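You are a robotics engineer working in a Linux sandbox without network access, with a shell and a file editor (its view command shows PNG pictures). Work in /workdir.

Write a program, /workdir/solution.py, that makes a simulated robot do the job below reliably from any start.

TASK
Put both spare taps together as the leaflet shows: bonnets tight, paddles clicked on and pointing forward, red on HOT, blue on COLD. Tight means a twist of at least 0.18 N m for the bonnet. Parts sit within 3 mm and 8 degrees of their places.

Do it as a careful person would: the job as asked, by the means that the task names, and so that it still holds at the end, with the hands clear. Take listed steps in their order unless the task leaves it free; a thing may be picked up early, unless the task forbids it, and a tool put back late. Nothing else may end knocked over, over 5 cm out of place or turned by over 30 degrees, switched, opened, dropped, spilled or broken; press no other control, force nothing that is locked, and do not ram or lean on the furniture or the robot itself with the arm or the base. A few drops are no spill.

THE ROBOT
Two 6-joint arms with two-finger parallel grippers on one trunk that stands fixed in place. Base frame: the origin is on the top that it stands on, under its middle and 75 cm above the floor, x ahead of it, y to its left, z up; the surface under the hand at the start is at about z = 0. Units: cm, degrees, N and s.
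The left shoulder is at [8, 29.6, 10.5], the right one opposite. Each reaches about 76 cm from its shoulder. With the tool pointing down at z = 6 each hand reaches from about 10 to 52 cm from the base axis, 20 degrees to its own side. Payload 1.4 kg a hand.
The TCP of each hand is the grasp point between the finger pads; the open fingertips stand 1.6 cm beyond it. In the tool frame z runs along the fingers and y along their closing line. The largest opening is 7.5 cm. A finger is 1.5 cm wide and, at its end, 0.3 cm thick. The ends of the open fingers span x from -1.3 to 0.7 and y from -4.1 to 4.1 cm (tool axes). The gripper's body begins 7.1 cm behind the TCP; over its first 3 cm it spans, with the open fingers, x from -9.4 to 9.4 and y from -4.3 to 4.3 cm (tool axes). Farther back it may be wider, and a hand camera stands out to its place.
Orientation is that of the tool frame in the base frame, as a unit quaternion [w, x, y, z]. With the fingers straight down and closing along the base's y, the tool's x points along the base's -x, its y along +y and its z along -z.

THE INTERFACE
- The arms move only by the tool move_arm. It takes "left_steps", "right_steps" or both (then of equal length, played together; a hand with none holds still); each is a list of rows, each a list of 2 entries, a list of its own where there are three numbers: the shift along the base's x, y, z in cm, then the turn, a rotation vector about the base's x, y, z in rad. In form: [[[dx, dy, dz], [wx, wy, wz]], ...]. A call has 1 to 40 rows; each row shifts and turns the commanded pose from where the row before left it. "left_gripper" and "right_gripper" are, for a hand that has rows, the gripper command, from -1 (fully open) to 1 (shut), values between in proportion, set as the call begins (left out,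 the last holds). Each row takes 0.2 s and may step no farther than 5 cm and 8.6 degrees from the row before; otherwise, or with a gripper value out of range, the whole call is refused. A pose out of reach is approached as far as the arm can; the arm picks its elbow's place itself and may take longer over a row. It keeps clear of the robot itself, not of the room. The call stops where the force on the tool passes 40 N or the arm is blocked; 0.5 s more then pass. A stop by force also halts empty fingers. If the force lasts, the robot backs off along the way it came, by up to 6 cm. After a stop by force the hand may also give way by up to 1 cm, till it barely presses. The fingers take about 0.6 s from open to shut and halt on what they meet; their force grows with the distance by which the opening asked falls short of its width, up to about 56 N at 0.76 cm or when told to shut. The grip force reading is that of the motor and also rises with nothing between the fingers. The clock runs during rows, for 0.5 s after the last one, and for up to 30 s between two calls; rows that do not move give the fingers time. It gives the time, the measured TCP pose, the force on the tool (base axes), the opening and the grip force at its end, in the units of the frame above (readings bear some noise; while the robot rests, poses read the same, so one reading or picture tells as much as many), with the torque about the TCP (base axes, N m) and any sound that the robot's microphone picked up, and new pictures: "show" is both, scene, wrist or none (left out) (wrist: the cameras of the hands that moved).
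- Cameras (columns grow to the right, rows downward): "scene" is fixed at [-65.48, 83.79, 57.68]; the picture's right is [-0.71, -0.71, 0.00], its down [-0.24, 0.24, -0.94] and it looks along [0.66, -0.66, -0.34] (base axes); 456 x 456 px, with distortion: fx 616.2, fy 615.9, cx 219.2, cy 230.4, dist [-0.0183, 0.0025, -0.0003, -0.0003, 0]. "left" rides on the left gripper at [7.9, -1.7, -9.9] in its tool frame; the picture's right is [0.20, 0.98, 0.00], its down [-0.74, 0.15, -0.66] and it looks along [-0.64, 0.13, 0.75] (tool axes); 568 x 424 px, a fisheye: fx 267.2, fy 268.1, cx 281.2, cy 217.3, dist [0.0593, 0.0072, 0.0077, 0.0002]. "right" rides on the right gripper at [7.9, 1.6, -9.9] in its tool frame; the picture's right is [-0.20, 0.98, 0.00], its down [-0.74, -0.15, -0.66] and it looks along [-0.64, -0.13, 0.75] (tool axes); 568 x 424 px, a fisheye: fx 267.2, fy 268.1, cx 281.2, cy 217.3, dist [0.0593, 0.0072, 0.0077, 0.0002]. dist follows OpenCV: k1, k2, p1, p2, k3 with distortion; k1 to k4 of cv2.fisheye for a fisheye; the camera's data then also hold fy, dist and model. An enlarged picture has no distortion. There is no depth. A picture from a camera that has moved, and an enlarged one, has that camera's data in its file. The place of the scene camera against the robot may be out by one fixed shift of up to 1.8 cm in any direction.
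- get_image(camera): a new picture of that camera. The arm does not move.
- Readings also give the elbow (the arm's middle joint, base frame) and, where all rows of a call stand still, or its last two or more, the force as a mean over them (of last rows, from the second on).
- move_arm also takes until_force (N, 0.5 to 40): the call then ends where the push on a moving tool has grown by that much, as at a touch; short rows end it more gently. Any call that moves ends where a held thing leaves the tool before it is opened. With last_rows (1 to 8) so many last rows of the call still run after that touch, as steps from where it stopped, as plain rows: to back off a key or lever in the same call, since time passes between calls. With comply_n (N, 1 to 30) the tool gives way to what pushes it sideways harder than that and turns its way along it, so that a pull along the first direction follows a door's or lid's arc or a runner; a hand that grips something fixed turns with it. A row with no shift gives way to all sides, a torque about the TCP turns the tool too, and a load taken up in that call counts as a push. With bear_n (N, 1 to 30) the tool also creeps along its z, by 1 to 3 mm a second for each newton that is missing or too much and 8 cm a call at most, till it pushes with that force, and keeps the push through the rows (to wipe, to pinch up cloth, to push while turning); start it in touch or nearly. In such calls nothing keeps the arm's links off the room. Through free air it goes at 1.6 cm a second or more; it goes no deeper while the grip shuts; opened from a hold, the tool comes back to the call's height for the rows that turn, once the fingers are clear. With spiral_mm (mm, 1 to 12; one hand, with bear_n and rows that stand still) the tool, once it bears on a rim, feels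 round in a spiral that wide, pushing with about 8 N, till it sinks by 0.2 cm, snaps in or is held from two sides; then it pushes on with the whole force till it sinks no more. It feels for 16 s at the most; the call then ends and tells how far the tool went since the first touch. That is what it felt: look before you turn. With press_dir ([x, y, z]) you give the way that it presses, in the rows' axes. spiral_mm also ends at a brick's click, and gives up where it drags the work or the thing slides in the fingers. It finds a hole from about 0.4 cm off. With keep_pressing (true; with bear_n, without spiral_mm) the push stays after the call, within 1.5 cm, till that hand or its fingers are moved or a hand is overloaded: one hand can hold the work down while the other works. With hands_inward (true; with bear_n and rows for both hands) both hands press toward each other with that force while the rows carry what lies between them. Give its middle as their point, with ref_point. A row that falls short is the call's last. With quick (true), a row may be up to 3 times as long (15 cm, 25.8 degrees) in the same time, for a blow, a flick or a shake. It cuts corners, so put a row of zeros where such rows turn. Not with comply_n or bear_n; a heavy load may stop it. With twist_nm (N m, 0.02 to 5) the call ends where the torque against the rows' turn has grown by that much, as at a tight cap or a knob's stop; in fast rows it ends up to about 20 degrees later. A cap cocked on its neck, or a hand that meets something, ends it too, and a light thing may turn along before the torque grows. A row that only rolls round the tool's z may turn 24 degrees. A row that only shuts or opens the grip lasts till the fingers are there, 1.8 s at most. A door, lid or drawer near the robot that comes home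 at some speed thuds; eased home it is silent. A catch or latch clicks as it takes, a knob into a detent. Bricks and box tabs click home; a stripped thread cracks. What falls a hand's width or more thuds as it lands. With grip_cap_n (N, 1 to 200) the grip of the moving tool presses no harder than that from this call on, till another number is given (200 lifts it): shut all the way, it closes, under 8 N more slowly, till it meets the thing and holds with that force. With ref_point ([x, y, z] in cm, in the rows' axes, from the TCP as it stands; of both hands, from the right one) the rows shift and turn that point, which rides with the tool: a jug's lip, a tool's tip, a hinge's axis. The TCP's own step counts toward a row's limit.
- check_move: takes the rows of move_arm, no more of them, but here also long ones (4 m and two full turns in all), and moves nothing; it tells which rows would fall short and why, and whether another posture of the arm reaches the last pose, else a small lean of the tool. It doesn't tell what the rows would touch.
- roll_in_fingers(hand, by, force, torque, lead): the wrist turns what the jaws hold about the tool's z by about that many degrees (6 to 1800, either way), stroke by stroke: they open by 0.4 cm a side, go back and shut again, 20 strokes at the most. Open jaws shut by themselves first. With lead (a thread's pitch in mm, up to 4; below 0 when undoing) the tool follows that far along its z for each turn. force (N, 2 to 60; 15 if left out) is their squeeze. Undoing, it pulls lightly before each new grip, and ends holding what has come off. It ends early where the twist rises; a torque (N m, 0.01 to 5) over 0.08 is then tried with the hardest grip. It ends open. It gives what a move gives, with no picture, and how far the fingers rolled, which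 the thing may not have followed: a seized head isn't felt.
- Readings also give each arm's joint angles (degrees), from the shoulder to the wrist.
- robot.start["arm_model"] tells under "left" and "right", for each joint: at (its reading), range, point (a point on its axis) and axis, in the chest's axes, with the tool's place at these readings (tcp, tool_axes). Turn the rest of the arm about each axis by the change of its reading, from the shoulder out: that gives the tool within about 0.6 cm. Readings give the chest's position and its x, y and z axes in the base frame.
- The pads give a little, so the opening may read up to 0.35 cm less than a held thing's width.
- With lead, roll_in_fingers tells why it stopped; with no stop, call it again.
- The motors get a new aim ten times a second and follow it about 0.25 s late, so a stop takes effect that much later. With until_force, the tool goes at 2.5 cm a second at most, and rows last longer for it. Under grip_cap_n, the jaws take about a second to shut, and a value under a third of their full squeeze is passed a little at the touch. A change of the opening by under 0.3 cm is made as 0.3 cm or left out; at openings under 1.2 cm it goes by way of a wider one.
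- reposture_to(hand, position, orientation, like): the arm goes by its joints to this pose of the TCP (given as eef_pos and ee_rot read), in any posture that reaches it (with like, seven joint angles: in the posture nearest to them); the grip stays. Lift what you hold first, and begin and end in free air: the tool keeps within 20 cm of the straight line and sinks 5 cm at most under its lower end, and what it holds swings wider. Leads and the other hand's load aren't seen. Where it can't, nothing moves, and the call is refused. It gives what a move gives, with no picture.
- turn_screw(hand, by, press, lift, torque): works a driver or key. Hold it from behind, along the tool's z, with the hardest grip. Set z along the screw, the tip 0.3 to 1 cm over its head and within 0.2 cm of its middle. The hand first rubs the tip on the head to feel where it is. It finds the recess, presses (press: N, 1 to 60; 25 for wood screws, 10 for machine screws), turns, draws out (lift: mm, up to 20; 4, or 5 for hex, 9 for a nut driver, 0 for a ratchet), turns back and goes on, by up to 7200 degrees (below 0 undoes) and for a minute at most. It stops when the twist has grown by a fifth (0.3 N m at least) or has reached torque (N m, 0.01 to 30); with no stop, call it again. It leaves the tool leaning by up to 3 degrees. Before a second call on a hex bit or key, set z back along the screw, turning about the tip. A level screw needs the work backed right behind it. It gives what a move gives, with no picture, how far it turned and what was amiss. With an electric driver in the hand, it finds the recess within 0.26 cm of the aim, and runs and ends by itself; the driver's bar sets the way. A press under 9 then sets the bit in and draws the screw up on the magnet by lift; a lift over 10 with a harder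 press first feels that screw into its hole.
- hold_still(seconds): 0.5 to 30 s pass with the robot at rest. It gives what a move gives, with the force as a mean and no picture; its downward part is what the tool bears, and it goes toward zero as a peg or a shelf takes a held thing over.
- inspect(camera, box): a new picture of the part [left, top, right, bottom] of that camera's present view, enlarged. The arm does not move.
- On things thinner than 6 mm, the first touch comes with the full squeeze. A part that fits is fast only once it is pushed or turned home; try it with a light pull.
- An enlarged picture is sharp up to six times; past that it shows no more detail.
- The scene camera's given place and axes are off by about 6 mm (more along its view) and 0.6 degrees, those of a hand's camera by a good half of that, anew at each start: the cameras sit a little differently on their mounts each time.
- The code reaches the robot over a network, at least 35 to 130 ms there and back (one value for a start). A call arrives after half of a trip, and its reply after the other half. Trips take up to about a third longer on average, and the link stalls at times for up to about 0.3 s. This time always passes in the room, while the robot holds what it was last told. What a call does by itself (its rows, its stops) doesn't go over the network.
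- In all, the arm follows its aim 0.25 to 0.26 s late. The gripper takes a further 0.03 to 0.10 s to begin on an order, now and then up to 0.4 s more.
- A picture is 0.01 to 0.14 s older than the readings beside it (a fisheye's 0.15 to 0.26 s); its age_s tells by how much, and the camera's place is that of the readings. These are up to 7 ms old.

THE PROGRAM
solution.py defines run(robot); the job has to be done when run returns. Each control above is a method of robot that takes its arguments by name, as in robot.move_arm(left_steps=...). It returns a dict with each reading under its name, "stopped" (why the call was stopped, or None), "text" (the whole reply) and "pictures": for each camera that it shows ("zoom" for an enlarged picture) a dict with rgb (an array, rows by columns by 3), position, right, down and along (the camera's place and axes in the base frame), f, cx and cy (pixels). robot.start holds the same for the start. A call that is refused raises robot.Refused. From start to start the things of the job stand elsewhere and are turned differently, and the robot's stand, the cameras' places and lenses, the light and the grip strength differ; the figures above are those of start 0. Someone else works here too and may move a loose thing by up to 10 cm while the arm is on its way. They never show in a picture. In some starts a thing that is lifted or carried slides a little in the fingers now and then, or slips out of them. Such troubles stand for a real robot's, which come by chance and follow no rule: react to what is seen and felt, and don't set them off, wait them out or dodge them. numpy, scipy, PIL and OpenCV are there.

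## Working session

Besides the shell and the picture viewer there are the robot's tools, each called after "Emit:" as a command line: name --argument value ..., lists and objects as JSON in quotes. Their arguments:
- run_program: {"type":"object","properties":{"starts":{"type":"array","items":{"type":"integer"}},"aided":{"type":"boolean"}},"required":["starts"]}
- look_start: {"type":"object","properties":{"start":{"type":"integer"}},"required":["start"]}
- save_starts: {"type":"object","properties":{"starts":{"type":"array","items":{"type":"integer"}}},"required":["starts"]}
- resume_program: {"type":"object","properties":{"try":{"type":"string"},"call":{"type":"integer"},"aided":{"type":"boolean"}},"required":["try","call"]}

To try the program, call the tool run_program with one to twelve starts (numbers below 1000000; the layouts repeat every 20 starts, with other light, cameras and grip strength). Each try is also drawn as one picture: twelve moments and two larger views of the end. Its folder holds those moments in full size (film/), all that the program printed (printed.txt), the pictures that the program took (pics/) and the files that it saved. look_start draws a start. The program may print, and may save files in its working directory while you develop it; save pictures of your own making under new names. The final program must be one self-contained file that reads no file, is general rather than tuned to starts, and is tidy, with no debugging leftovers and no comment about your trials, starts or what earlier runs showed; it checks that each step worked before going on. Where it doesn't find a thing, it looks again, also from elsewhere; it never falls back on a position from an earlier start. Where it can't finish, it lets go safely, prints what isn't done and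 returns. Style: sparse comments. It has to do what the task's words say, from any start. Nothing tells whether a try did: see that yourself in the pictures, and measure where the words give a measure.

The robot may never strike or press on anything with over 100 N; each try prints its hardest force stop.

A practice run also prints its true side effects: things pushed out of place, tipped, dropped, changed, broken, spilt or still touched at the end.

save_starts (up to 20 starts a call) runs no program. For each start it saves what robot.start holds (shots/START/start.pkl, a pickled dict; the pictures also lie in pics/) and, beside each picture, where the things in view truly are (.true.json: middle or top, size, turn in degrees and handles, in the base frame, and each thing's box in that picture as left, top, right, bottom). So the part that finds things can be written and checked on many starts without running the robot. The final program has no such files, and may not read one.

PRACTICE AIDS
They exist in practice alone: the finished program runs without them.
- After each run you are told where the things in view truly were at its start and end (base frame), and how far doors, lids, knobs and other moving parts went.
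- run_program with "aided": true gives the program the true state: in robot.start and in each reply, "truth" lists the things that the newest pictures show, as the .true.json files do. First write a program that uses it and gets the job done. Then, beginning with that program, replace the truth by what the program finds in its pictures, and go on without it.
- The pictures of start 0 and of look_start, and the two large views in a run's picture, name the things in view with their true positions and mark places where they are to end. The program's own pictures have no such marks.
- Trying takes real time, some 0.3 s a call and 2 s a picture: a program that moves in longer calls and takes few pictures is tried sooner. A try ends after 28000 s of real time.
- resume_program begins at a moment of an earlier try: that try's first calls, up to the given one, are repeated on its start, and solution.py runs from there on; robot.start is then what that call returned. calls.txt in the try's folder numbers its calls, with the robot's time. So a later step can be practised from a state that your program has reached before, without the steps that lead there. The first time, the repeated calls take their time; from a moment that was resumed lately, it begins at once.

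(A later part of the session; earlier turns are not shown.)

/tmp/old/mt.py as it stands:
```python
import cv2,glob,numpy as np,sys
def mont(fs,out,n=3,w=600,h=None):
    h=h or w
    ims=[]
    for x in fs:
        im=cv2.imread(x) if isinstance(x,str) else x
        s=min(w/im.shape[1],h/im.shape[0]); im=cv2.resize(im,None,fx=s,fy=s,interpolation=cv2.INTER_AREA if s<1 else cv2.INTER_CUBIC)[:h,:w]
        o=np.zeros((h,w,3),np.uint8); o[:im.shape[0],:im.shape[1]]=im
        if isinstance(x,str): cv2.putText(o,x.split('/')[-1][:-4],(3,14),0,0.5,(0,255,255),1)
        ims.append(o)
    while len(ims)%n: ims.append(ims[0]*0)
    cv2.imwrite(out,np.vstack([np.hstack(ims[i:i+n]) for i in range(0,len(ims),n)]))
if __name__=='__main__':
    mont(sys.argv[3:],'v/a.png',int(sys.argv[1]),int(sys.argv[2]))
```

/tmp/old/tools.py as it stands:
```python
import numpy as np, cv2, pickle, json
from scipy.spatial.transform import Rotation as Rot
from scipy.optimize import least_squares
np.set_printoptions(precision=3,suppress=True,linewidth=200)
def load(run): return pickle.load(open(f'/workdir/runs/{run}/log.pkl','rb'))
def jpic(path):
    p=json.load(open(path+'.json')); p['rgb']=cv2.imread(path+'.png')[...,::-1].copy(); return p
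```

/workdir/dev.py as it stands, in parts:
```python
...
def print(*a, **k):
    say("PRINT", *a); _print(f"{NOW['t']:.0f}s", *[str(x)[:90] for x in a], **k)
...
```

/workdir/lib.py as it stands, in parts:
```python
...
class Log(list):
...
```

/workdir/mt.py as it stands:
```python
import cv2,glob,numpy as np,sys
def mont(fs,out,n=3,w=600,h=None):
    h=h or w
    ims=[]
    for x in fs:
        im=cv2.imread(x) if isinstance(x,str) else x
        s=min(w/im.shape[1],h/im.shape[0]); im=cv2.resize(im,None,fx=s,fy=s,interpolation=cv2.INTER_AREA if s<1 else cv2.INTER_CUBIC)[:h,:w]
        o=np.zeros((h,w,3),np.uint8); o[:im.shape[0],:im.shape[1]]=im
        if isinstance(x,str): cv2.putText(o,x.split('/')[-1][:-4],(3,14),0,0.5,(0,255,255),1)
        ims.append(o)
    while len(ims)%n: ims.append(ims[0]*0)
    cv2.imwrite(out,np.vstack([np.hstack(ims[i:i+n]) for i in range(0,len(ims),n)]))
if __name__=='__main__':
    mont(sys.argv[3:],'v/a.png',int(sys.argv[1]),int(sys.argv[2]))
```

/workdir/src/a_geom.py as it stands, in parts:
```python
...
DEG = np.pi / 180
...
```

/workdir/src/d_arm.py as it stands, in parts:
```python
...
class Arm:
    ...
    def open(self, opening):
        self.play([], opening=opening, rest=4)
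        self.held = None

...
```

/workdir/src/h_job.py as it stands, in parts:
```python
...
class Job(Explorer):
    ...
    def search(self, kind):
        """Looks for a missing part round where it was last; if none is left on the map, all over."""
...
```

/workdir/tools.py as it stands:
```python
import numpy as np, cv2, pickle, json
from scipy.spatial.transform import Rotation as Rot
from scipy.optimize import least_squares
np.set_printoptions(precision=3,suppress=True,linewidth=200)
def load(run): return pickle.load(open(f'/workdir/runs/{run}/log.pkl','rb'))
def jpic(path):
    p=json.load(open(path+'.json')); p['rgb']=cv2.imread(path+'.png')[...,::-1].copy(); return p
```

Emit:
run_program --starts '[417,420,422,421,412,419,424,425,426,427]' --aided true

```text
start 417: the program ran to its end; ended at 280 s after 203 calls; force stops 0; side effects: none; picture: runs/039_start417/film.png
truly, at the start (base frame, cm): seal cup middle [21.0, -0.8, 1.5], turned 170.0 degrees; valve stem middle [17.7, 21.5, 2.2], turned -122.0 degrees; spring middle [32.3, 17.8, 1.2], turned -116.0 degrees; seal cup middle [16.7, 3.5, 1.5], turned -22.0 degrees; valve stem middle [21.0, -17.5, 2.7], turned -18.0 degrees; spring middle [23.5, -22.3, 1.2], turned 83.0 degrees; bonnet middle [30.0, 7.0, 1.8], turned -90.0 degrees; red paddle middle [26.8, -31.0, 1.3], turned -58.0 degrees; bonnet middle [30.1, -21.9, 1.8], turned -111.0 degrees; blue paddle middle [25.5, 18.6, 1.3], turned 12.0 degrees; red hot water paddle middle [45.4, 35.1, 20.0], turned to -0.0 degrees (shut 0.0, open 20.0); leaflet middle [56.0, -40.0, 13.3], turned -92.0 degrees; blue cold water paddle middle [45.0, 24.8, 20.0], turned to -0.0 degrees (shut 0.0, open 20.0); drip tray grille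 middle [48.2, 30.2, 2.8], turned -92.0 degrees; drip tray middle [48.2, 30.2, 1.9], turned -92.0 degrees; tap holder middle [28.5, -8.0, 3.8], turned -90.0 degrees
truly, at the end (base frame, cm): seal cup middle [20.7, -5.9, 1.5], turned 148.0 degrees; valve stem middle [17.7, 21.5, 2.2], turned -122.0 degrees; spring middle [32.3, 17.8, 1.2], turned -116.0 degrees; seal cup middle [16.7, 3.5, 1.5], turned -23.0 degrees; valve stem middle [21.0, -17.5, 2.7], turned -18.0 degrees; spring middle [23.5, -22.3, 1.2], turned 83.0 degrees; bonnet middle [30.0, 7.0, 1.8], turned -90.0 degrees; red paddle middle [26.8, -31.0, 1.3], turned -58.0 degrees; bonnet middle [30.1, -21.9, 1.8], turned -111.0 degrees; blue paddle middle [25.5, 18.6, 1.3], turned 12.0 degrees; tap holder middle [28.5, -8.0, 3.8], turned -90.0 degrees; tap kit board middle [28.5, -8.0, 0.7], turned -90.0 degrees; red hot water paddle middle [45.4, 35.1, 20.0], turned to -0.0 degrees (shut 0.0, open 20.0); blue cold water paddle middle [45.0, 24.8, 20.0], turned to -0.0 degrees (shut 0.0, open 20.0); drip tray grille middle [48.2, 30.2, 2.8], turned -92.0 degrees; drip tray middle [48.2, 30.2, 1.9], turned -92.0 degrees
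truly, parts that move: red hot water paddle turns from 0 (shut) to 20 (open) degrees: -0 at the start, -0 to -0 on the way, -0 at the end; blue cold water paddle turns from 0 (shut) to 20 (open) degrees: -0 at the start, -0 to -0 on the way, -0 at the end
275s stopped in row 10 (right hand): the held thing left the tool; trying again
ile "solution.py", line 2303, in run
    if arm.held and (n % 3 == 0 or not step.tap or res != "ok"): job.insist(job.set_aside, arm)
                                                                 ~~~~~~~~~~^^^^^^^^^^^^^^^^^^^^
  File "solution.py", line 2207, in g
    r = f(*a, **k)
  File "solution.py", line 2097, in insist
    return action(*arguments)
  File "solution.py", line 1868, in set_aside
    plan = Plan(self.scene, self.arms, arm.held.kind, TAPS, setbacks=self.setbacks)
                                       ^^^^^^^^^^^^^
AttributeError: 'NoneType' object has no attribute 'kind'

280s real 636 cpu 52 calls 203

start 420: the program ran to its end; ended at 351 s after 276 calls; force stops 0; side effects: none; picture: runs/039_start420/film.png
truly, at the start (base frame, cm): seal cup middle [18.1, -0.6, 1.5], turned 68.0 degrees; valve stem middle [17.2, 34.0, 2.2], turned -167.0 degrees; spring middle [26.6, 31.7, 0.6], turned -180.0 degrees; seal cup middle [24.5, -17.3, 1.5], turned 142.0 degrees; valve stem middle [16.6, -15.8, 2.7], turned -138.0 degrees; spring middle [17.8, 3.2, 1.2], turned 103.0 degrees; bonnet middle [33.1, 17.1, 1.8], turned 162.0 degrees; red paddle middle [30.0, -22.1, 1.3], turned -12.0 degrees; bonnet middle [30.0, -13.0, 1.8], turned -90.0 degrees; blue paddle middle [32.2, 28.6, 1.3], turned 77.0 degrees; leaflet middle [53.0, -31.2, 13.3], turned -90.0 degrees; blue cold water paddle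 middle [45.0, 34.8, 20.0], turned to -0.0 degrees (shut 0.0, open 20.0); tap holder middle [28.5, 2.0, 3.8], turned -90.0 degrees; tap kit board middle [28.5, 2.0, 0.7], turned -90.0 degrees; drip tray grille middle [48.2, 40.2, 2.8], turned -92.0 degrees; red hot water paddle middle [45.4, 45.1, 20.0], turned to -0.0 degrees (shut 0.0, open 20.0)
truly, at the end (base frame, cm): seal cup middle [26.6, 17.9, 1.5], turned 120.0 degrees; valve stem middle [17.2, 34.0, 2.2], turned -167.0 degrees; spring middle [26.6, 31.7, 0.6], turned -180.0 degrees; seal cup middle [24.5, -17.3, 1.5], turned 142.0 degrees; valve stem middle [16.6, -15.8, 2.7], turned -138.0 degrees; spring middle [17.8, 3.2, 1.2], turned 103.0 degrees; bonnet middle [33.1, 17.1, 1.8], turned 162.0 degrees; red paddle middle [30.0, -22.1, 1.3], turned -12.0 degrees; bonnet middle [30.0, -13.0, 1.8], turned -90.0 degrees; blue paddle middle [32.2, 28.6, 1.3], turned 76.0 degrees; tap holder middle [28.5, 2.0, 3.8], turned -90.0 degrees; tap kit board middle [28.5, 2.0, 0.7], turned -90.0 degrees; dispenser plug middle [37.0, -62.5, 18.0], turned 180.0 degrees; blue cold water paddle middle [45.0, 34.8, 20.0], turned to -0.0 degrees (shut 0.0, open 20.0); leaflet middle [53.0, -31.2, 13.3], turned -90.0 degrees; drip tray grille middle [48.2, 40.2, 2.8], turned -92.0 degrees
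truly, parts that move: blue cold water paddle turns from 0 (shut) to 20 (open) degrees: -0 at the start, -0 to -0 on the way, -0 at the end; red hot water paddle turns from 0 (shut) to 20 (open) degrees: -0 at the start, -0 to -0 on the way, -0 at the end
350s ['mom', 'moo', 'moo']
350s real 798 cpu 62 calls 276

start 422: the program ran to its end; ended at 356 s after 275 calls; force stops 0; side effects: none; picture: runs/039_start422/film.png
truly, at the start (base frame, cm): seal cup middle [19.8, 2.9, 1.5], turned -84.0 degrees; valve stem middle [16.9, 24.3, 2.2], turned 155.0 degrees; spring middle [19.1, 18.8, 1.2], turned -95.0 degrees; seal cup middle [33.1, -33.8, 1.5], turned 33.0 degrees; valve stem middle [26.6, -33.7, 2.7], turned 8.0 degrees; spring middle [21.3, -16.6, 1.2], turned -46.0 degrees; bonnet middle [29.4, 9.5, 1.8], turned -63.0 degrees; red paddle middle [19.3, -9.5, 1.3], turned -146.0 degrees; bonnet middle [30.9, -26.4, 1.8], turned 119.0 degrees; blue paddle middle [33.7, 21.0, 1.1], turned 179.0 degrees; leaflet middle [57.7, -34.6, 13.3], turned -89.0 degrees; blue cold water paddle middle [45.0, 24.8, 20.0], turned to -0.0 degrees (shut 0.0, open 20.0); drip tray grille middle [48.2, 30.2, 2.8], turned -92.0 degrees; drip tray middle [48.2, 30.2, 1.9], turned -92.0 degrees; tap holder middle [28.5, -8.0, 3.8], turned -90.0 degrees; tap kit board middle [28.5, -8.0, 0.7], turned -90.0 degrees
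truly, at the end (base frame, cm): seal cup middle [18.5, 0.0, 1.5], turned -95.0 degrees; valve stem middle [16.9, 24.3, 2.2], turned 155.0 degrees; spring middle [19.1, 18.8, 1.2], turned -95.0 degrees; seal cup middle [36.5, -22.1, 1.5], turned 40.0 degrees; valve stem middle [26.6, -33.7, 2.7], turned 8.0 degrees; spring middle [21.3, -16.6, 1.2], turned -46.0 degrees; bonnet middle [29.4, 9.5, 1.8], turned -63.0 degrees; red paddle middle [19.3, -9.5, 1.3], turned -146.0 degrees; bonnet middle [30.9, -26.4, 1.8], turned 119.0 degrees; blue paddle middle [33.7, 21.0, 1.1], turned 179.0 degrees; tap holder middle [28.5, -8.0, 3.8], turned -90.0 degrees; tap kit board middle [28.5, -8.0, 0.7], turned -90.0 degrees; blue cold water paddle middle [45.0, 24.8, 20.0], turned to -0.0 degrees (shut 0.0, open 20.0); drip tray grille middle [48.2, 30.2, 2.8], turned -92.0 degrees; drip tray middle [48.2, 30.2, 1.9], turned -92.0 degrees; water dispenser middle [59.0, 29.7, 19.3], turned -92.0 degrees
truly, parts that move: blue cold water paddle turns from 0 (shut) to 20 (open) degrees: -0 at the start, -0 to -0 on the way, -0 at the end; red hot water paddle turns from 0 (shut) to 20 (open) degrees: -0 at the start, -0 to -0 on the way, -0 at the end
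356s ['oomm', 'ooo', 'ooo']
356s real 822 cpu 74 calls 275

start 421: the program ran to its end; ended at 357 s after 276 calls; force stops 0; side effects: taps cup hot is still touched; picture: runs/039_start421/film.png
truly, at the start (base frame, cm): seal cup middle [17.9, 10.1, 1.5], turned 33.0 degrees; valve stem middle [15.5, 22.0, 2.2], turned -56.0 degrees; spring middle [25.2, 22.7, 1.2], turned -24.0 degrees; seal cup middle [17.1, -15.4, 1.5], turned 72.0 degrees; valve stem middle [20.3, -9.2, 2.7], turned 86.0 degrees; spring middle [18.7, 5.1, 1.2], turned 0.0 degrees; bonnet middle [30.0, 17.0, 1.8], turned -90.0 degrees; red paddle middle [26.2, -24.1, 1.3], turned 62.0 degrees; bonnet middle [32.9, -14.3, 1.8], turned 103.0 degrees; blue paddle middle [29.6, 31.8, 1.1], turned -109.0 degrees; blue cold water paddle middle [45.0, 34.8, 20.0], turned to -0.0 degrees (shut 0.0, open 20.0); leaflet middle [59.9, -22.1, 13.3], turned -95.0 degrees; tap holder middle [28.5, 2.0, 3.8], turned -90.0 degrees; tap kit board middle [28.5, 2.0, 0.7], turned -90.0 degrees; drip tray grille middle [48.2, 40.2, 2.8], turned -92.0 degrees; red hot water paddle middle [45.4, 45.1, 20.0], turned to -0.0 degrees (shut 0.0, open 20.0)
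truly, at the end (base frame, cm): seal cup middle [28.4, 6.8, 11.3], turned -18.0 degrees; valve stem middle [15.5, 22.0, 2.2], turned -56.0 degrees; spring middle [25.2, 22.7, 1.2], turned -24.0 degrees; seal cup middle [17.1, -15.4, 1.5], turned 73.0 degrees; valve stem middle [20.3, -9.2, 2.7], turned 86.0 degrees; spring middle [18.7, 5.1, 1.2], turned 0.0 degrees; bonnet middle [30.0, 17.0, 1.8], turned -90.0 degrees; red paddle middle [26.2, -24.1, 1.3], turned 62.0 degrees; bonnet middle [32.9, -14.3, 1.8], turned 103.0 degrees; blue paddle middle [29.6, 31.8, 1.1], turned -109.0 degrees; tap holder middle [28.5, 2.0, 3.8], turned -90.0 degrees; tap kit board middle [28.5, 2.0, 0.7], turned -90.0 degrees; dispenser plug middle [37.0, -62.5, 18.0], turned 180.0 degrees; grey and yellow cloth middle [57.3, 12.3, 1.1], its own corners [[49.1, 19.0, 0.3], [44.2, 19.5, 0.3], [55.0, 22.8, 0.3], [48.2, 15.5, 0.8]], 32% lying open; leaflet middle [59.9, -22.1, 13.3], turned -95.0 degrees; drip tray grille middle [48.2, 40.2, 2.8], turned -92.0 degrees
truly, parts that move: blue cold water paddle turns from 0 (shut) to 20 (open) degrees: -0 at the start, -0 to -0 on the way, -0 at the end; red hot water paddle turns from 0 (shut) to 20 (open) degrees: -0 at the start, -0 to -0 on the way, -0 at the end
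357s ['ooo', 'mooo', 'ooo']
357s real 793 cpu 57 calls 276

start 412: the program ran to its end; ended at 229 s after 173 calls; force stops 0; side effects: none; picture: runs/039_start412/film.png
truly, at the start (base frame, cm): seal cup middle [18.4, 4.2, 1.5], turned -118.0 degrees; valve stem middle [24.9, 21.1, 2.2], turned 129.0 degrees; spring middle [38.8, 20.3, 0.7], turned 19.0 degrees; seal cup middle [19.5, -38.4, 1.5], turned -20.0 degrees; valve stem middle [23.7, -34.0, 2.7], turned -59.0 degrees; spring middle [25.7, -30.6, 1.2], turned -128.0 degrees; bonnet middle [29.0, 2.7, 1.8], turned -73.0 degrees; red paddle middle [29.4, -37.6, 1.3], turned 28.0 degrees; bonnet middle [31.8, -28.0, 1.8], turned 1.0 degrees; blue paddle middle [25.6, 11.5, 1.3], turned -172.0 degrees; red hot water paddle middle [45.4, 30.1, 20.0], turned to -0.0 degrees (shut 0.0, open 20.0); leaflet middle [55.7, -44.5, 13.3], turned -94.0 degrees; tap holder middle [28.5, -13.0, 3.8], turned -90.0 degrees; tap kit board middle [28.5, -13.0, 0.7], turned -90.0 degrees; blue cold water paddle middle [45.0, 19.8, 20.0], turned to -0.0 degrees (shut 0.0, open 20.0); drip tray grille middle [48.2, 25.2, 2.8], turned -92.0 degrees
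truly, at the end (base frame, cm): seal cup middle [21.3, -4.7, 1.5], turned -111.0 degrees; valve stem middle [24.9, 21.1, 2.2], turned 129.0 degrees; spring middle [38.8, 20.3, 0.7], turned 19.0 degrees; seal cup middle [19.5, -38.4, 1.5], turned -20.0 degrees; valve stem middle [23.7, -34.0, 2.7], turned -59.0 degrees; spring middle [25.7, -30.6, 1.2], turned -128.0 degrees; bonnet middle [29.0, 2.7, 1.8], turned -73.0 degrees; red paddle middle [29.4, -37.6, 1.3], turned 28.0 degrees; bonnet middle [31.8, -28.0, 1.8], turned 1.0 degrees; blue paddle middle [25.6, 11.5, 1.3], turned -172.0 degrees; tap holder middle [28.5, -13.0, 3.8], turned -90.0 degrees; tap kit board middle [28.5, -13.0, 0.7], turned -90.0 degrees; red hot water paddle middle [45.4, 30.1, 20.0], turned to -0.0 degrees (shut 0.0, open 20.0); blue cold water paddle middle [45.0, 19.8, 20.0], turned to -0.0 degrees (shut 0.0, open 20.0); drip tray grille middle [48.2, 25.2, 2.8], turned -92.0 degrees; drip tray middle [48.2, 25.2, 1.9], turned -92.0 degrees
truly, parts that move: red hot water paddle turns from 0 (shut) to 20 (open) degrees: -0 at the start, -0 to -0 on the way, -0 at the end; blue cold water paddle turns from 0 (shut) to 20 (open) degrees: -0 at the start, -0 to -0 on the way, -0 at the end
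224s stopped in row 8 (right hand): the held thing left the tool; trying again
ile "solution.py", line 2303, in run
    if arm.held and (n % 3 == 0 or not step.tap or res != "ok"): job.insist(job.set_aside, arm)
                                                                 ~~~~~~~~~~^^^^^^^^^^^^^^^^^^^^
  File "solution.py", line 2207, in g
    r = f(*a, **k)
  File "solution.py", line 2097, in insist
    return action(*arguments)
  File "solution.py", line 1868, in set_aside
    plan = Plan(self.scene, self.arms, arm.held.kind, TAPS, setbacks=self.setbacks)
                                       ^^^^^^^^^^^^^
AttributeError: 'NoneType' object has no attribute 'kind'

229s real 497 cpu 45 calls 173

start 419: the program ran to its end; ended at 363 s after 282 calls; force stops 0; side effects: none; picture: runs/039_start419/film.png
truly, at the start (base frame, cm): seal cup middle [20.6, -6.7, 1.5], turned -96.0 degrees; valve stem middle [32.5, 14.9, 2.7], turned 77.0 degrees; spring middle [18.4, 14.9, 1.2], turned 125.0 degrees; seal cup middle [16.6, -2.3, 1.5], turned -66.0 degrees; valve stem middle [20.9, -2.8, 2.7], turned 150.0 degrees; bonnet middle [32.4, 10.5, 1.8], turned -90.0 degrees; red paddle middle [29.5, -32.8, 1.3], turned 168.0 degrees; bonnet middle [33.1, -21.8, 1.8], turned -134.0 degrees; blue paddle middle [15.4, 24.6, 0.8], turned 160.0 degrees; leaflet middle [55.1, -29.1, 13.3], turned -82.0 degrees; red hot water paddle middle [45.4, 35.1, 20.0], turned to -0.0 degrees (shut 0.0, open 20.0); blue cold water paddle middle [45.0, 24.8, 20.0], turned to -0.0 degrees (shut 0.0, open 20.0); drip tray grille middle [48.2, 30.2, 2.8], turned -92.0 degrees; drip tray middle [48.2, 30.2, 1.9], turned -92.0 degrees; tap holder middle [28.5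, -8.0, 3.8], turned -90.0 degrees; tap kit board middle [28.5, -8.0, 0.7], turned -90.0 degrees
truly, at the end (base frame, cm): seal cup middle [20.6, -6.7, 1.5], turned -96.0 degrees; valve stem middle [32.5, 14.9, 2.7], turned 77.0 degrees; spring middle [18.4, 14.9, 1.2], turned 125.0 degrees; seal cup middle [27.4, -24.2, 1.5], turned -75.0 degrees; valve stem middle [20.9, -2.8, 2.7], turned 150.0 degrees; spring middle [17.4, -33.2, 1.2], turned -7.0 degrees; bonnet middle [32.4, 10.5, 1.8], turned -90.0 degrees; red paddle middle [29.5, -32.8, 1.3], turned 168.0 degrees; bonnet middle [33.1, -21.8, 1.8], turned -134.0 degrees; blue paddle middle [15.4, 24.6, 0.8], turned 160.0 degrees; tap holder middle [28.5, -8.0, 3.8], turned -90.0 degrees; tap kit board middle [28.5, -8.0, 0.7], turned -90.0 degrees; red hot water paddle middle [45.4, 35.1, 20.0], turned to -0.0 degrees (shut 0.0, open 20.0); blue cold water paddle middle [45.0, 24.8, 20.0], turned to -0.0 degrees (shut 0.0, open 20.0); leaflet middle [55.1, -29.1, 13.3], turned -82.0 degrees; drip tray grille middle [48.2, 30.2, 2.8], turned -92.0 degrees
truly, parts that move: red hot water paddle turns from 0 (shut) to 20 (open) degrees: -0 at the start, -0 to -0 on the way, -0 at the end; blue cold water paddle turns from 0 (shut) to 20 (open) degrees: -0 at the start, -0 to -0 on the way, -0 at the end
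363s ['oooo', 'oooo', 'oooo']
363s real 840 cpu 68 calls 282

start 424: the program ran to its end; ended at 357 s after 281 calls; force stops 0; side effects: none; picture: runs/039_start424/film.png
truly, at the start (base frame, cm): seal cup middle [18.0, 3.0, 1.5], turned 77.0 degrees; valve stem middle [18.3, 25.9, 2.2], turned 88.0 degrees; spring middle [16.9, 14.2, 1.2], turned -64.0 degrees; seal cup middle [25.9, -23.4, 1.5], turned 179.0 degrees; valve stem middle [19.3, -14.5, 2.7], turned 178.0 degrees; spring middle [22.0, -29.0, 1.2], turned -23.0 degrees; bonnet middle [30.9, 9.9, 1.8], turned -85.0 degrees; red paddle middle [32.0, -32.1, 1.3], turned -175.0 degrees; bonnet middle [30.0, -23.0, 1.8], turned -90.0 degrees; blue paddle middle [29.7, 21.7, 1.2], turned -113.0 degrees; leaflet middle [55.6, -30.6, 13.3], turned -99.0 degrees; red hot water paddle middle [45.4, 35.1, 20.0], turned to -0.0 degrees (shut 0.0, open 20.0); blue cold water paddle middle [45.0, 24.8, 20.0], turned to -0.0 degrees (shut 0.0, open 20.0); drip tray grille middle [48.2, 30.2, 2.8], turned -92.0 degrees; drip tray middle [48.2, 30.2, 1.9], turned -92.0 degrees; tap holder middle [28.5, -8.0, 3.8], turned -90.0 degrees
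truly, at the end (base frame, cm): seal cup middle [18.4, 0.1, 1.5], turned 30.0 degrees; valve stem middle [18.3, 25.9, 2.2], turned 88.0 degrees; spring middle [16.9, 14.2, 1.2], turned -64.0 degrees; seal cup middle [25.9, -23.4, 1.5], turned 179.0 degrees; valve stem middle [19.3, -14.5, 2.7], turned 178.0 degrees; spring middle [22.0, -29.0, 1.2], turned -23.0 degrees; bonnet middle [30.9, 9.9, 1.8], turned -85.0 degrees; red paddle middle [32.0, -32.1, 1.3], turned -175.0 degrees; bonnet middle [30.0, -23.0, 1.8], turned -90.0 degrees; blue paddle middle [29.7, 21.7, 1.1], turned -113.0 degrees; tap holder middle [28.5, -8.0, 3.8], turned -90.0 degrees; tap kit board middle [28.5, -8.0, 0.7], turned -90.0 degrees; red hot water paddle middle [45.4, 35.1, 20.0], turned to -0.0 degrees (shut 0.0, open 20.0); blue cold water paddle middle [45.0, 24.8, 20.0], turned to -0.0 degrees (shut 0.0, open 20.0); drip tray grille middle [48.2, 30.2, 2.8], turned -92.0 degrees; drip tray middle [48.2, 30.2, 1.9], turned -92.0 degrees
truly, parts that move: red hot water paddle turns from 0 (shut) to 20 (open) degrees: -0 at the start, -0 to -0 on the way, -0 at the end; blue cold water paddle turns from 0 (shut) to 20 (open) degrees: -0 at the start, -0 to -0 on the way, -0 at the end
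357s ['oomo', 'oooo', 'oooo']
357s real 881 cpu 60 calls 281

start 425: the program ran to its end; ended at 351 s after 285 calls; force stops 0; side effects: taps cup hot is still touched; picture: runs/039_start425/film.png
truly, at the start (base frame, cm): seal cup middle [24.9, 17.4, 1.5], turned -169.0 degrees; valve stem middle [22.7, 27.2, 2.7], turned 103.0 degrees; spring middle [35.0, 26.4, 1.2], turned 145.0 degrees; seal cup middle [20.7, 16.8, 1.5], turned 23.0 degrees; valve stem middle [27.5, -17.2, 2.7], turned 46.0 degrees; spring middle [16.5, -18.6, 1.2], turned 38.0 degrees; bonnet middle [29.7, 20.4, 1.8], turned -132.0 degrees; red paddle middle [18.9, -12.7, 1.3], turned 26.0 degrees; bonnet middle [30.0, -13.0, 1.8], turned -90.0 degrees; blue paddle middle [20.2, 38.3, 0.8], turned 153.0 degrees; leaflet middle [55.6, -21.7, 13.3], turned -97.0 degrees; tap holder middle [28.5, 2.0, 3.8], turned -90.0 degrees; tap kit board middle [28.5, 2.0, 0.7], turned -90.0 degrees; red hot water paddle middle [45.4, 45.1, 20.0], turned to -0.0 degrees (shut 0.0, open 20.0); drip tray grille middle [48.2, 40.2, 2.8], turned -92.0 degrees; drip tray middle [48.2, 40.2, 1.9], turned -92.0 degrees
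truly, at the end (base frame, cm): seal cup middle [28.4, 7.1, 11.6], turned 168.0 degrees; valve stem middle [22.7, 27.2, 2.7], turned 103.0 degrees; spring middle [35.0, 26.4, 1.2], turned 145.0 degrees; seal cup middle [20.7, 16.8, 1.5], turned 23.0 degrees; valve stem middle [27.5, -17.2, 2.7], turned 46.0 degrees; spring middle [16.5, -18.6, 1.2], turned 38.0 degrees; bonnet middle [29.7, 20.4, 1.8], turned -131.0 degrees; red paddle middle [18.9, -12.7, 1.3], turned 26.0 degrees; bonnet middle [30.0, -13.0, 1.8], turned -90.0 degrees; blue paddle middle [20.2, 38.3, 0.8], turned 153.0 degrees; tap holder middle [28.5, 2.0, 3.8], turned -90.0 degrees; tap kit board middle [28.5, 2.0, 0.7], turned -90.0 degrees; dispenser plug middle [37.0, -62.5, 18.0], turned 180.0 degrees; grey and yellow cloth middle [57.3, 12.3, 1.1], its own corners [[49.1, 19.0, 0.3], [44.2, 19.5, 0.3], [55.0, 22.8, 0.3], [48.2, 15.5, 0.8]], 32% lying open; leaflet middle [55.6, -21.7, 13.3], turned -97.0 degrees; drip tray grille middle [48.2, 40.2, 2.8], turned -92.0 degrees
truly, parts that move: red hot water paddle turns from 0 (shut) to 20 (open) degrees: -0 at the start, -0 to -0 on the way, -0 at the end; blue cold water paddle turns from 0 (shut) to 20 (open) degrees: -0 at the start, -0 to -0 on the way, -0 at the end
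351s ['oomo', 'ooo', 'moo']
351s real 766 cpu 55 calls 285

start 426: the program ran to its end; ended at 367 s after 289 calls; force stops 0; side effects: taps cup hot is still touched; picture: runs/039_start426/film.png
truly, at the start (base frame, cm): seal cup middle [19.8, 9.3, 1.5], turned 76.0 degrees; valve stem middle [21.7, 26.1, 2.2], turned 73.0 degrees; spring middle [16.5, 16.2, 1.2], turned 38.0 degrees; seal cup middle [18.0, -8.7, 1.5], turned -136.0 degrees; valve stem middle [18.1, -21.7, 2.7], turned -40.0 degrees; spring middle [24.3, -24.5, 1.2], turned 42.0 degrees; bonnet middle [30.2, 9.2, 1.8], turned 28.0 degrees; red paddle middle [19.7, -30.5, 1.3], turned -90.0 degrees; bonnet middle [33.0, -26.1, 1.8], turned -118.0 degrees; blue paddle middle [26.0, 28.9, 0.8], turned 0.0 degrees; red hot water paddle middle [45.4, 35.1, 20.0], turned to -0.0 degrees (shut 0.0, open 20.0); leaflet middle [61.0, -30.2, 13.3], turned -91.0 degrees; blue cold water paddle middle [45.0, 24.8, 20.0], turned to -0.0 degrees (shut 0.0, open 20.0); drip tray grille middle [48.2, 30.2, 2.8], turned -92.0 degrees; drip tray middle [48.2, 30.2, 1.9], turned -92.0 degrees; tap holder middle [28.5, -8.0, 3.8], turned -90.0 degrees
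truly, at the end (base frame, cm): seal cup middle [28.4, -12.7, 11.8], turned 85.0 degrees; valve stem middle [21.7, 26.1, 2.2], turned 73.0 degrees; spring middle [16.5, 16.2, 1.2], turned 38.0 degrees; seal cup middle [29.0, -21.2, 1.5], turned 179.0 degrees; valve stem middle [18.1, -21.7, 2.7], turned -40.0 degrees; spring middle [24.3, -24.5, 1.2], turned 42.0 degrees; bonnet middle [30.2, 9.2, 1.8], turned 28.0 degrees; red paddle middle [19.6, -30.5, 1.3], turned -90.0 degrees; bonnet middle [33.0, -26.1, 1.8], turned -118.0 degrees; blue paddle middle [26.0, 28.9, 0.8], turned 0.0 degrees; tap holder middle [28.5, -8.0, 3.8], turned -90.0 degrees; tap kit board middle [28.5, -8.0, 0.7], turned -90.0 degrees; red hot water paddle middle [45.4, 35.1, 20.0], turned to -0.0 degrees (shut 0.0, open 20.0); blue cold water paddle middle [45.0, 24.8, 20.0], turned to -0.0 degrees (shut 0.0, open 20.0); drip tray grille middle [48.2, 30.2, 2.8], turned -92.0 degrees; drip tray middle [48.2, 30.2, 1.9], turned -92.0 degrees
truly, parts that move: red hot water paddle turns from 0 (shut) to 20 (open) degrees: -0 at the start, -0 to -0 on the way, -0 at the end; blue cold water paddle turns from 0 (shut) to 20 (open) degrees: -0 at the start, -0 to -0 on the way, -0 at the end
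367s ['oooo', 'oxooo', 'oooo']
367s real 885 cpu 70 calls 289

start 427: the program ran to its end; ended at 373 s after 290 calls; force stops 0; side effects: taps cup hot is still touched; picture: runs/039_start427/film.png
truly, at the start (base frame, cm): seal cup middle [16.6, 7.6, 1.5], turned -140.0 degrees; valve stem middle [33.3, 35.6, 2.2], turned 48.0 degrees; spring middle [16.9, 36.9, 0.7], turned 124.0 degrees; seal cup middle [22.9, -13.9, 1.5], turned -124.0 degrees; valve stem middle [19.4, -23.2, 2.7], turned -22.0 degrees; spring middle [16.6, 2.5, 1.2], turned -59.0 degrees; bonnet middle [28.7, 16.9, 1.8], turned -113.0 degrees; red paddle middle [30.9, -18.6, 1.3], turned 107.0 degrees; bonnet middle [30.0, -13.0, 1.8], turned -90.0 degrees; blue paddle middle [27.1, 25.0, 1.3], turned 176.0 degrees; blue cold water paddle middle [45.0, 34.8, 20.0], turned to -0.0 degrees (shut 0.0, open 20.0); leaflet middle [57.3, -18.9, 13.3], turned -91.0 degrees; tap holder middle [28.5, 2.0, 3.8], turned -90.0 degrees; tap kit board middle [28.5, 2.0, 0.7], turned -90.0 degrees; drip tray grille middle [48.2, 40.2, 2.8], turned -92.0 degrees; red hot water paddle middle [45.4, 45.1, 20.0], turned to -0.0 degrees (shut 0.0, open 20.0)
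truly, at the end (base frame, cm): seal cup middle [28.3, 6.9, 11.7], turned 167.0 degrees; valve stem middle [33.3, 35.6, 2.2], turned 48.0 degrees; seal cup middle [22.9, -13.9, 1.5], turned -124.0 degrees; valve stem middle [19.4, -23.2, 2.7], turned -22.0 degrees; spring middle [16.6, 2.5, 1.2], turned -59.0 degrees; bonnet middle [28.7, 16.9, 1.8], turned -113.0 degrees; red paddle middle [30.9, -18.6, 1.3], turned 107.0 degrees; bonnet middle [30.0, -13.0, 1.8], turned -90.0 degrees; blue paddle middle [27.1, 25.0, 1.3], turned 176.0 degrees; tap holder middle [28.5, 2.0, 3.8], turned -90.0 degrees; tap kit board middle [28.5, 2.0, 0.7], turned -90.0 degrees; dispenser plug middle [37.0, -62.5, 18.0], turned 180.0 degrees; grey and yellow cloth middle [57.3, 12.3, 1.1], its own corners [[49.1, 19.0, 0.3], [44.2, 19.5, 0.3], [55.0, 22.8, 0.3], [48.2, 15.5, 0.8]], 32% lying open; blue cold water paddle middle [45.0, 34.8, 20.0], turned to -0.0 degrees (shut 0.0, open 20.0); leaflet middle [57.3, -18.9, 13.3], turned -91.0 degrees; drip tray grille middle [48.2, 40.2, 2.8], turned -92.0 degrees
truly, parts that move: blue cold water paddle turns from 0 (shut) to 20 (open) degrees: -0 at the start, -0 to -0 on the way, -0 at the end; red hot water paddle turns from 0 (shut) to 20 (open) degrees: -0 at the start, -0 to -0 on the way, -0 at the end
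372s ['omo', 'oooo', 'moo']
372s real 883 cpu 62 calls 290
```

```bash
cd /workdir && cat runs/039*/trace.txt | grep TRIAL | awk '{print $5,$6}' | sort | uniq -c; cat > t94.py <<'EOF'
import re,glob,numpy as np
for f in sorted(glob.glob('runs/039*/trace.txt')):
    L=open(f).read().split('\n'); yaw=None
    for i,l in enumerate(L):
        m=re.search(r'insert (\w+).* yaw (-?\d+) pitch (-?\d+)',l)
        if m: yaw=float(m[2]); pit=m[3]; stops=0
        m=re.search(r'part \[ *(\S+) +(\S+) +(\S+?) *\]',l)
        if m: part=np.array([float(m[1]),float(m[2])])
        if 'stop/heard' in l: stops=globals().get('stops',0)+1
        m=re.search(r'lower left (\S+)',l)
        if m: left=m[1]
        m=re.search(r'held (\d+) (\w+) (\S+) open (\S+) mid (\[.*?\]) moved (\[.*?\]) (\[.*\])',l)
        if m: h=m
        m=re.search(r'TRIAL (\d) (\w+)',l)
        if m:
            a=np.radians(yaw); al=-part@[np.cos(a),np.sin(a)]; ac=part@[-np.sin(a),np.cos(a)]
            if m[2]!='ok' or stops or m[1]!='0' and abs(float(h[7].strip('[]').split()[1]))>2: print(f[9:17],m[1],m[2],'p',pit,'along %.1f across %.1f'%(al,ac),'stops',stops,'left',left,h[1],h[2],h[3],h[4],h[5],h[6],h[7])
EOF
python3 t94.py | sort -k2,3
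```

```text
      9 0 miss
     25 0 ok
      2 1 miss
     31 1 ok
      1 1 xother
      3 2 miss
     29 2 ok
start412 0 miss p -1 along 0.6 across 0.3 stops 2 left 0.57 167 True 0.81 1.47 [0.14 0.   1.75] [ 0.68  0.   -0.6 ] [ 0.27  5.45 -0.53]
start417 0 miss p 0 along 0.8 across 0.2 stops 0 left 0.10 197 True 0.71 1.37 [0.18 0.02 1.3 ] [ 0.79  0.1  -0.82] [0.05 0.81 0.1 ]
start420 0 miss p -0 along 0.1 across 0.3 stops 3 left 0.53 101 True 0.71 1.45 [ 0.04 -0.01  1.44] [ 0.87 -0.03 -1.07] [ 0.8  10.83 -0.36]
start420 0 miss p 1 along -0.5 across 0.5 stops 3 left 0.43 267 True 0.70 1.45 [ 0.12 -0.02  1.85] [ 1.44 -0.14 -0.81] [0.36 9.9  0.35]
start422 0 miss p -0 along -0.0 across -0.3 stops 2 left 0.41 266 True 0.75 1.41 [ 0.12 -0.    1.56] [ 1.22 -0.03 -1.15] [1.67 8.68 0.44]
start422 0 miss p -0 along -0.1 across 0.0 stops 2 left 0.49 198 True 0.75 1.41 [-0.03 -0.01  1.51] [ 0.84 -0.07 -0.62] [0.67 8.45 1.34]
start424 0 miss p -0 along 0.1 across 0.2 stops 2 left 0.52 177 True 0.77 1.48 [-0.02  0.    1.58] [ 0.88 -0.01 -0.65] [ 0.43 10.68  1.88]
start425 0 miss p 1 along -1.0 across 0.2 stops 2 left 0.48 224 True 0.83 1.48 [0.08 0.   1.6 ] [ 0.6  -0.01 -0.84] [0.39 6.45 1.05]
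start427 0 miss p 0 along 0.8 across 0.2 stops 2 left 0.36 165 True 0.77 1.44 [ 0.15 -0.02  1.49] [ 0.51  0.06 -0.55] [-0.42  2.26 -0.13]
start412 0 ok p -0 along -0.8 across -0.2 stops 2 left 0.11 84 True 0.76 1.38 [0.19 0.02 1.37] [ 1.37  0.23 -1.65] [-0.15  7.8   1.59]
start417 0 ok p -0 along -0.3 across -0.5 stops 2 left 0.06 75 True 0.72 1.40 [0.12 0.02 1.31] [ 1.32  0.17 -1.35] [-0.45  6.13 -0.18]
start419 0 ok p -0 along -0.0 across -0.6 stops 1 left 0.09 87 True 0.77 1.48 [-0.    0.    1.61] [ 0.62 -0.08 -0.57] [0.77 6.31 0.43]
start419 0 ok p -0 along 0.4 across 0.3 stops 1 left 0.21 130 True 0.78 1.40 [0.11 0.02 1.46] [ 0.7   0.11 -0.66] [-0.07  0.85  0.17]
start419 0 ok p -1 along 0.8 across 0.4 stops 2 left 0.07 216 True 0.73 1.36 [0.36 0.05 1.35] [ 2.01  0.36 -2.08] [-0.39  7.25  1.6 ]
start419 0 ok p 0 along 0.1 across -0.3 stops 1 left 0.06 258 True 0.78 1.46 [0.01 0.01 1.41] [ 0.43  0.14 -0.76] [ 0.07 -0.71  0.11]
start420 0 ok p -1 along 1.0 across -0.6 stops 1 left 0.06 172 True 0.70 1.36 [ 0.19 -0.02  1.5 ] [ 0.8  -0.19 -1.04] [ 0.2  -0.08 -0.11]
start421 0 ok p 0 along 0.8 across 0.4 stops 2 left -0.01 183 True 0.77 1.41 [ 0.08 -0.04  1.41] [ 1.58 -0.23 -1.53] [ 0.21  6.07 -0.76]
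start422 0 ok p 0 along 0.2 across -0.5 stops 2 left 0.28 155 True 0.72 1.41 [0.1  0.01 1.55] [ 1.01  0.12 -1.01] [-0.32  5.74  0.36]
start422 0 ok p 0 along 0.2 across 0.2 stops 2 left 0.04 75 True 0.69 1.41 [0.05 0.01 1.62] [ 1.09  0.1  -0.87] [-0.64  7.3   0.31]
start425 0 ok p -0 along 0.3 across 0.7 stops 2 left -0.03 171 True 0.77 1.48 [-0.08  0.    1.52] [ 0.29  0.06 -0.34] [-0.57  5.65 -1.14]
start427 0 ok p 0 along 1.2 across 1.1 stops 1 left 0.06 232 True 0.68 1.41 [ 0.23 -0.03  1.43] [ 0.91 -0.16 -1.08] [ 0.    0.46 -0.08]
start420 1 miss p -0 along -0.3 across 0.2 stops 3 left 0.64 136 True 0.67 1.45 [ 0.11 -0.01  1.68] [0.04 0.04 0.02] [-0.12  0.31  0.06]
start421 1 miss p 0 along 0.2 across -0.1 stops 2 left 0.69 81 True 0.85 1.41 [ 0.09 -0.02  1.64] [-0.05  0.04  0.1 ] [-0.11  0.06 -0.11]
start412 1 ok p 0 along -0.2 across 0.0 stops 1 left -0.06 145 True 0.72 1.47 [0.15 0.01 1.73] [0.92 0.16 1.39] [-0.04 -0.62  0.64]
start412 1 ok p 8 along -0.0 across -0.6 stops 1 left 0.00 99 True 0.81 1.38 [0.18 0.01 1.4 ] [ 0.67  0.08 -0.73] [0.05 0.76 0.06]
start417 1 ok p 6 along 0.6 across 0.3 stops 1 left -0.01 85 True 0.62 1.40 [0.09 0.01 1.35] [ 0.66  0.1  -0.78] [0.15 0.9  0.  ]
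start421 1 ok p 5 along 0.3 across -0.1 stops 1 left -0.04 196 True 0.79 1.41 [ 0.06 -0.03  1.44] [ 0.75 -0.13 -0.78] [-0.02  0.81 -0.04]
start422 1 ok p -0 along 0.5 across 0.3 stops 1 left 0.02 130 True 0.58 1.41 [0.04 0.01 1.6 ] [ 0.45  0.08 -0.5 ] [-0.04  0.71  0.2 ]
start425 1 ok p -0 along 0.6 across 0.9 stops 1 left -0.16 140 True 0.62 1.48 [-0.08 -0.01  1.54] [ 0.3  -0.04 -0.28] [-0.03  0.36  0.01]
start426 1 ok p -0 along 0.1 across -0.6 stops 1 left -0.06 247 True 0.74 1.48 [-0.07  0.    1.53] [ 0.16 -0.01 -0.18] [0.08 0.27 0.19]
start426 1 ok p 2 along 0.3 across 0.0 stops 1 left -0.02 204 True 0.70 1.35 [0.29 0.02 1.6 ] [ 1.06  0.12 -1.15] [-0.18  1.27  0.36]
start427 1 ok p 0 along 0.2 across 0.1 stops 1 left -0.11 71 True 0.74 1.41 [ 0.11 -0.02  1.41] [ 0.56 -0.05 -0.61] [-0.01  0.73 -0.07]
start426 1 xother p -0 along 0.6 across -0.3 stops 1 left 0.09 114 True 0.86 1.48 [-0.04  0.    1.61] [-1.45  0.03 -1.59] [-0.5  -0.23 -0.3 ]
start420 2 miss p 0 along -0.0 across -0.3 stops 2 left 0.56 68 True 0.68 1.51 [-0.17  0.    1.64] [ 0.04  0.03 -0.09] [-0.05  0.17  0.04]
start425 2 miss p 1 along -0.1 across -1.0 stops 2 left 0.53 104 True 0.82 1.37 [ 0.23 -0.02  1.34] [ 1.01 -0.15 -1.01] [-0.01  1.04 -0.14]
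start427 2 miss p 1 along 1.1 across 0.1 stops 2 left 0.46 87 True 0.74 1.41 [ 0.06 -0.01  1.47] [ 0.11  0.04 -0.2 ] [-0.14  0.07 -0.  ]
start419 2 ok p 1 along 0.9 across 0.0 stops 1 left -0.08 197 True 0.80 1.36 [0.3  0.04 1.4 ] [ 2.47  0.36 -1.76] [ 0.2  -0.48 -0.45]
start420 2 ok p 1 along 2.4 across 0.4 stops 1 left 0.02 247 True 0.66 1.45 [ 0.05 -0.02  1.86] [ 0.79 -0.15 -0.87] [-0.16  0.88  0.08]
start421 2 ok p -1 along 0.8 across 0.7 stops 1 left 0.06 166 True 0.82 1.41 [-0.01 -0.02  1.49] [ 0.61 -0.1  -0.63] [ 0.08  0.87 -0.05]
start422 2 ok p -0 along 0.4 across 0.7 stops 1 left 0.00 187 True 0.70 1.41 [-0.08  0.    1.53] [ 0.28  0.02 -0.31] [0.04 0.26 0.09]
start424 2 ok p -0 along 0.3 across 0.4 stops 1 left 0.07 261 True 0.73 1.45 [0.11 0.02 1.46] [ 0.54  0.13 -0.64] [0.01 0.5  0.14]
start425 2 ok p 0 along -0.2 across -0.4 stops 1 left -0.04 205 True 0.81 1.48 [0.05 0.   1.65] [ 0.32  0.01 -0.33] [-0.26  1.06 -0.06]
start425 2 ok p 0 along 0.9 across 0.1 stops 1 left 0.16 154 True 0.77 1.48 [-0.09 -0.01  1.54] [ 0.18 -0.   -0.13] [-0.09  0.24 -0.07]
start426 2 ok p 1 along 0.6 across -0.3 stops 1 left 0.03 96 True 0.76 1.40 [0.17 0.02 1.66] [ 1.05  0.14 -1.26] [0.04 1.08 0.22]
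start427 2 ok p 1 along 0.2 across -0.5 stops 1 left -0.06 258 True 0.68 1.41 [ 0.25 -0.03  1.41] [ 1.13 -0.17 -1.2 ] [-0.11  1.35 -0.12]
```

```bash
cd /workdir && cat > t95.py <<'EOF'
from lib import *
import sys
L=Log(sys.argv[1])
for i in range(int(sys.argv[2]),int(sys.argv[3])+1):
    n,k,r=L[i]
    if n!='move_arm': continue
    key=[kk for kk in k if kk.endswith('_steps')][0]; h=key[:-6]; rows=k[key]
    print(i,len(rows),np.round(np.sum([x[0] for x in rows],0),2),np.round(np.sum([x[1] for x in rows],0)/DEG),r[h+'_eef_pos'],r[h+'_contact_force'],r[h+'_joint angles'],str(r['stopped'])[:140])
EOF
python3 t95.py 039_start420 130 136; python3 t95.py 039_start421 76 81;  python3 t95.py 039_start420 64 68; python3 t95.py 039_start427 82 87; python3 t95.py 039_start421 192 196; grep -B8 -A3 "xother" runs/039_start426/trace.txt | cut -c1-170
```

```text
131 2 [-0.03  0.11 -0.  ] [0. 0. 0.] [28.05, 6.89, 10.43] [0.4, -1.0, 0.0] [44.8, 18.8, 0.0, 87.1, 72.6, 86.7, -1.1] None
133 9 [-0.1   0.06 -1.48] [ -1.  -3. -60.] [27.94, 7.06, 9.94] [-1.4, 0.8, 0.4] [46.5, 18.7, 0.0, 88.4, 72.2, 86.5, -15.4] stopped in row 5 (left hand): the force on the tool changed by as much as was asked; the commanded pose now lies on the row's line, as far a
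134 7 [ 0.01 -0.11 -0.99] [ -1.  -2. -44.] [27.91, 6.93, 9.7] [-1.4, 1.4, 0.0] [47.4, 18.6, 0.0, 88.9, 71.6, 86.6, -19.9] stopped in row 4 (left hand): the force on the tool changed by as much as was asked; the commanded pose now lies on the row's line, as far a
135 6 [ 0.04  0.02 -0.75] [ -1.  -2. -38.] [27.9, 6.85, 9.68] [-0.4, 1.5, 0.5] [48.1, 18.0, 0.0, 89.7, 71.1, 86.4, -25.4] stopped in row 4 (left hand): the force on the tool changed by as much as was asked; the commanded pose now lies on the row's line, as far a
77 2 [-0.07  0.1  -0.05] [0. 0. 0.] [27.83, 6.65, 10.47] [0.9, 1.5, 0.2] [45.8, 19.0, 0.0, 86.8, 72.9, 88.1, 0.7] None
79 9 [ 0.21 -0.06 -1.19] [ 0.  2. 60.] [27.7, 6.71, 9.94] [-1.5, 0.6, 0.2] [44.3, 18.8, 0.0, 88.4, 71.9, 88.2, 13.1] stopped in row 5 (left hand): the force on the tool changed by as much as was asked; the commanded pose now lies on the row's line, as far a
80 7 [ 0.34 -0.12 -0.66] [-0.  1. 46.] [27.91, 6.68, 9.85] [-0.4, -0.7, 0.2] [43.8, 18.8, 0.0, 88.6, 71.4, 88.2, 15.3] stopped in row 3 (left hand): the force on the tool changed by as much as was asked; the commanded pose now lies on the row's line, as far a
64 2 [ 0.07 -0.04  0.  ] [ 0.  0. -0.] [27.81, 7.04, 10.35] [-0.5, 0.6, 0.3] [44.9, 18.4, 0.0, 87.9, 72.5, 86.5, -2.3] None
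66 19 [-0.02  0.05 -1.27] [-0. -0.  0.] [27.8, 7.27, 9.72] [-0.6, 1.0, -0.3] [46.2, 17.7, 0.0, 90.1, 70.8, 86.3, -14.1] stopped in row 11 (left hand): the force on the tool changed by as much as was asked; the commanded pose now lies on the row's line, as far 
67 12 [-0.01 -0.18 -0.64] [ 0.  0. 13.] [27.85, 7.15, 9.59] [0.2, 0.1, 1.4] [46.5, 17.7, 0.0, 90.4, 70.3, 86.3, -15.8] stopped in row 4 (left hand): the force on the tool changed by as much as was asked; the commanded pose now lies on the row's line, as far a
83 2 [ 0.09  0.04 -0.02] [-0. -0.  0.] [28.37, 7.0, 10.38] [0.7, -0.1, 0.5] [45.6, 19.5, 0.0, 86.4, 73.0, 88.8, -3.4] None
85 19 [ 0.04 -0.06 -1.22] [-0. -0. -0.] [28.48, 6.99, 9.73] [-0.4, 0.3, 0.0] [46.6, 19.1, 0.0, 88.2, 71.2, 88.4, -13.2] stopped in row 10 (left hand): the force on the tool changed by as much as was asked; the commanded pose now lies on the row's line, as far 
86 12 [-0.07 -0.05 -0.57] [ 0.  0. 11.] [28.52, 6.81, 9.61] [0.1, 1.4, -0.8] [47.9, 19.5, 0.0, 88.0, 71.4, 88.9, -19.9] stopped in row 4 (left hand): the force on the tool changed by as much as was asked; the commanded pose now lies on the row's line, as far a
192 2 [-0.08  0.09  0.01] [ 0. -0.  0.] [27.69, 6.81, 10.22] [-0.1, -0.1, -1.2] [45.7, 14.4, 0.0, 92.8, 67.1, 88.1, 1.4] None
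194 9 [ 0.24 -0.29 -0.91] [ 0.  2. 60.] [27.76, 6.83, 9.71] [0.4, 0.0, 0.1] [43.0, 13.6, 0.0, 95.1, 66.3, 90.8, 32.3] stopped in row 8 (left hand): the force on the tool changed by as much as was asked; the commanded pose now lies on the row's line, as far a
195 5 [ 0.17 -0.31 -0.4 ] [-0.  1. 27.] [27.95, 6.4, 9.28] [1.3, -0.4, 0.1] [41.6, 12.4, 0.0, 97.6, 65.8, 92.0, 57.0] None
[109 c109 147s]   relocate 109 seal cup [ 29.   -22.1    1.46] lean 0 yaw -0 sc 0.89 [ 0.15  0.07 -0.29]
[109 c109 147s]  choose right cost 0.0 G [ 29.   -22.1    3.21] yaw 19 pitch -0  seal cup [ 29.   -22.1    1.46] lean 0 yaw -0 sc 0.86
[111 c111 150s]   relocate 111 seal cup [ 29.01 -22.1    1.45] lean 0 yaw 0 sc 0.90 [ 0.18  0.04 -0.08]
[112 c112 152s]   lower left 0.09 z 3.30 F [0.6, 0.0, 0.0]
[113 c113 154s]   close 1.48 7.20 F [0.1, 0.2, -0.3]
[114 c114 154s]   held 114 True 0.86 open 1.48 mid [-0.04  0.    1.61] moved [-1.45  0.03 -1.59] [-0.5  -0.23 -0.3 ]
[115 c115 156s]  insert right cost 0.1 G [ 28.43 -13.15   8.81] yaw 37 pitch -0 COLD
[116 c116 158s]   stop/heard: stopped in row 6 (right hand): the held thing left the tool; the comma None
[116 c116 158s] TRIAL 1 xother 1.48 -0.23
[116 c116 158s]  recover
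[119 c119 163s] ==== insist take [<<run_path>.Kind object at 0x7f26b77767b0>]
[119 c119 163s]  choose right cost 1.2 G [19.96  9.06  3.22] yaw 70 pitch -0  seal cup [19.96  9.06  1.47] lean 0 yaw 0 sc 0.80
```

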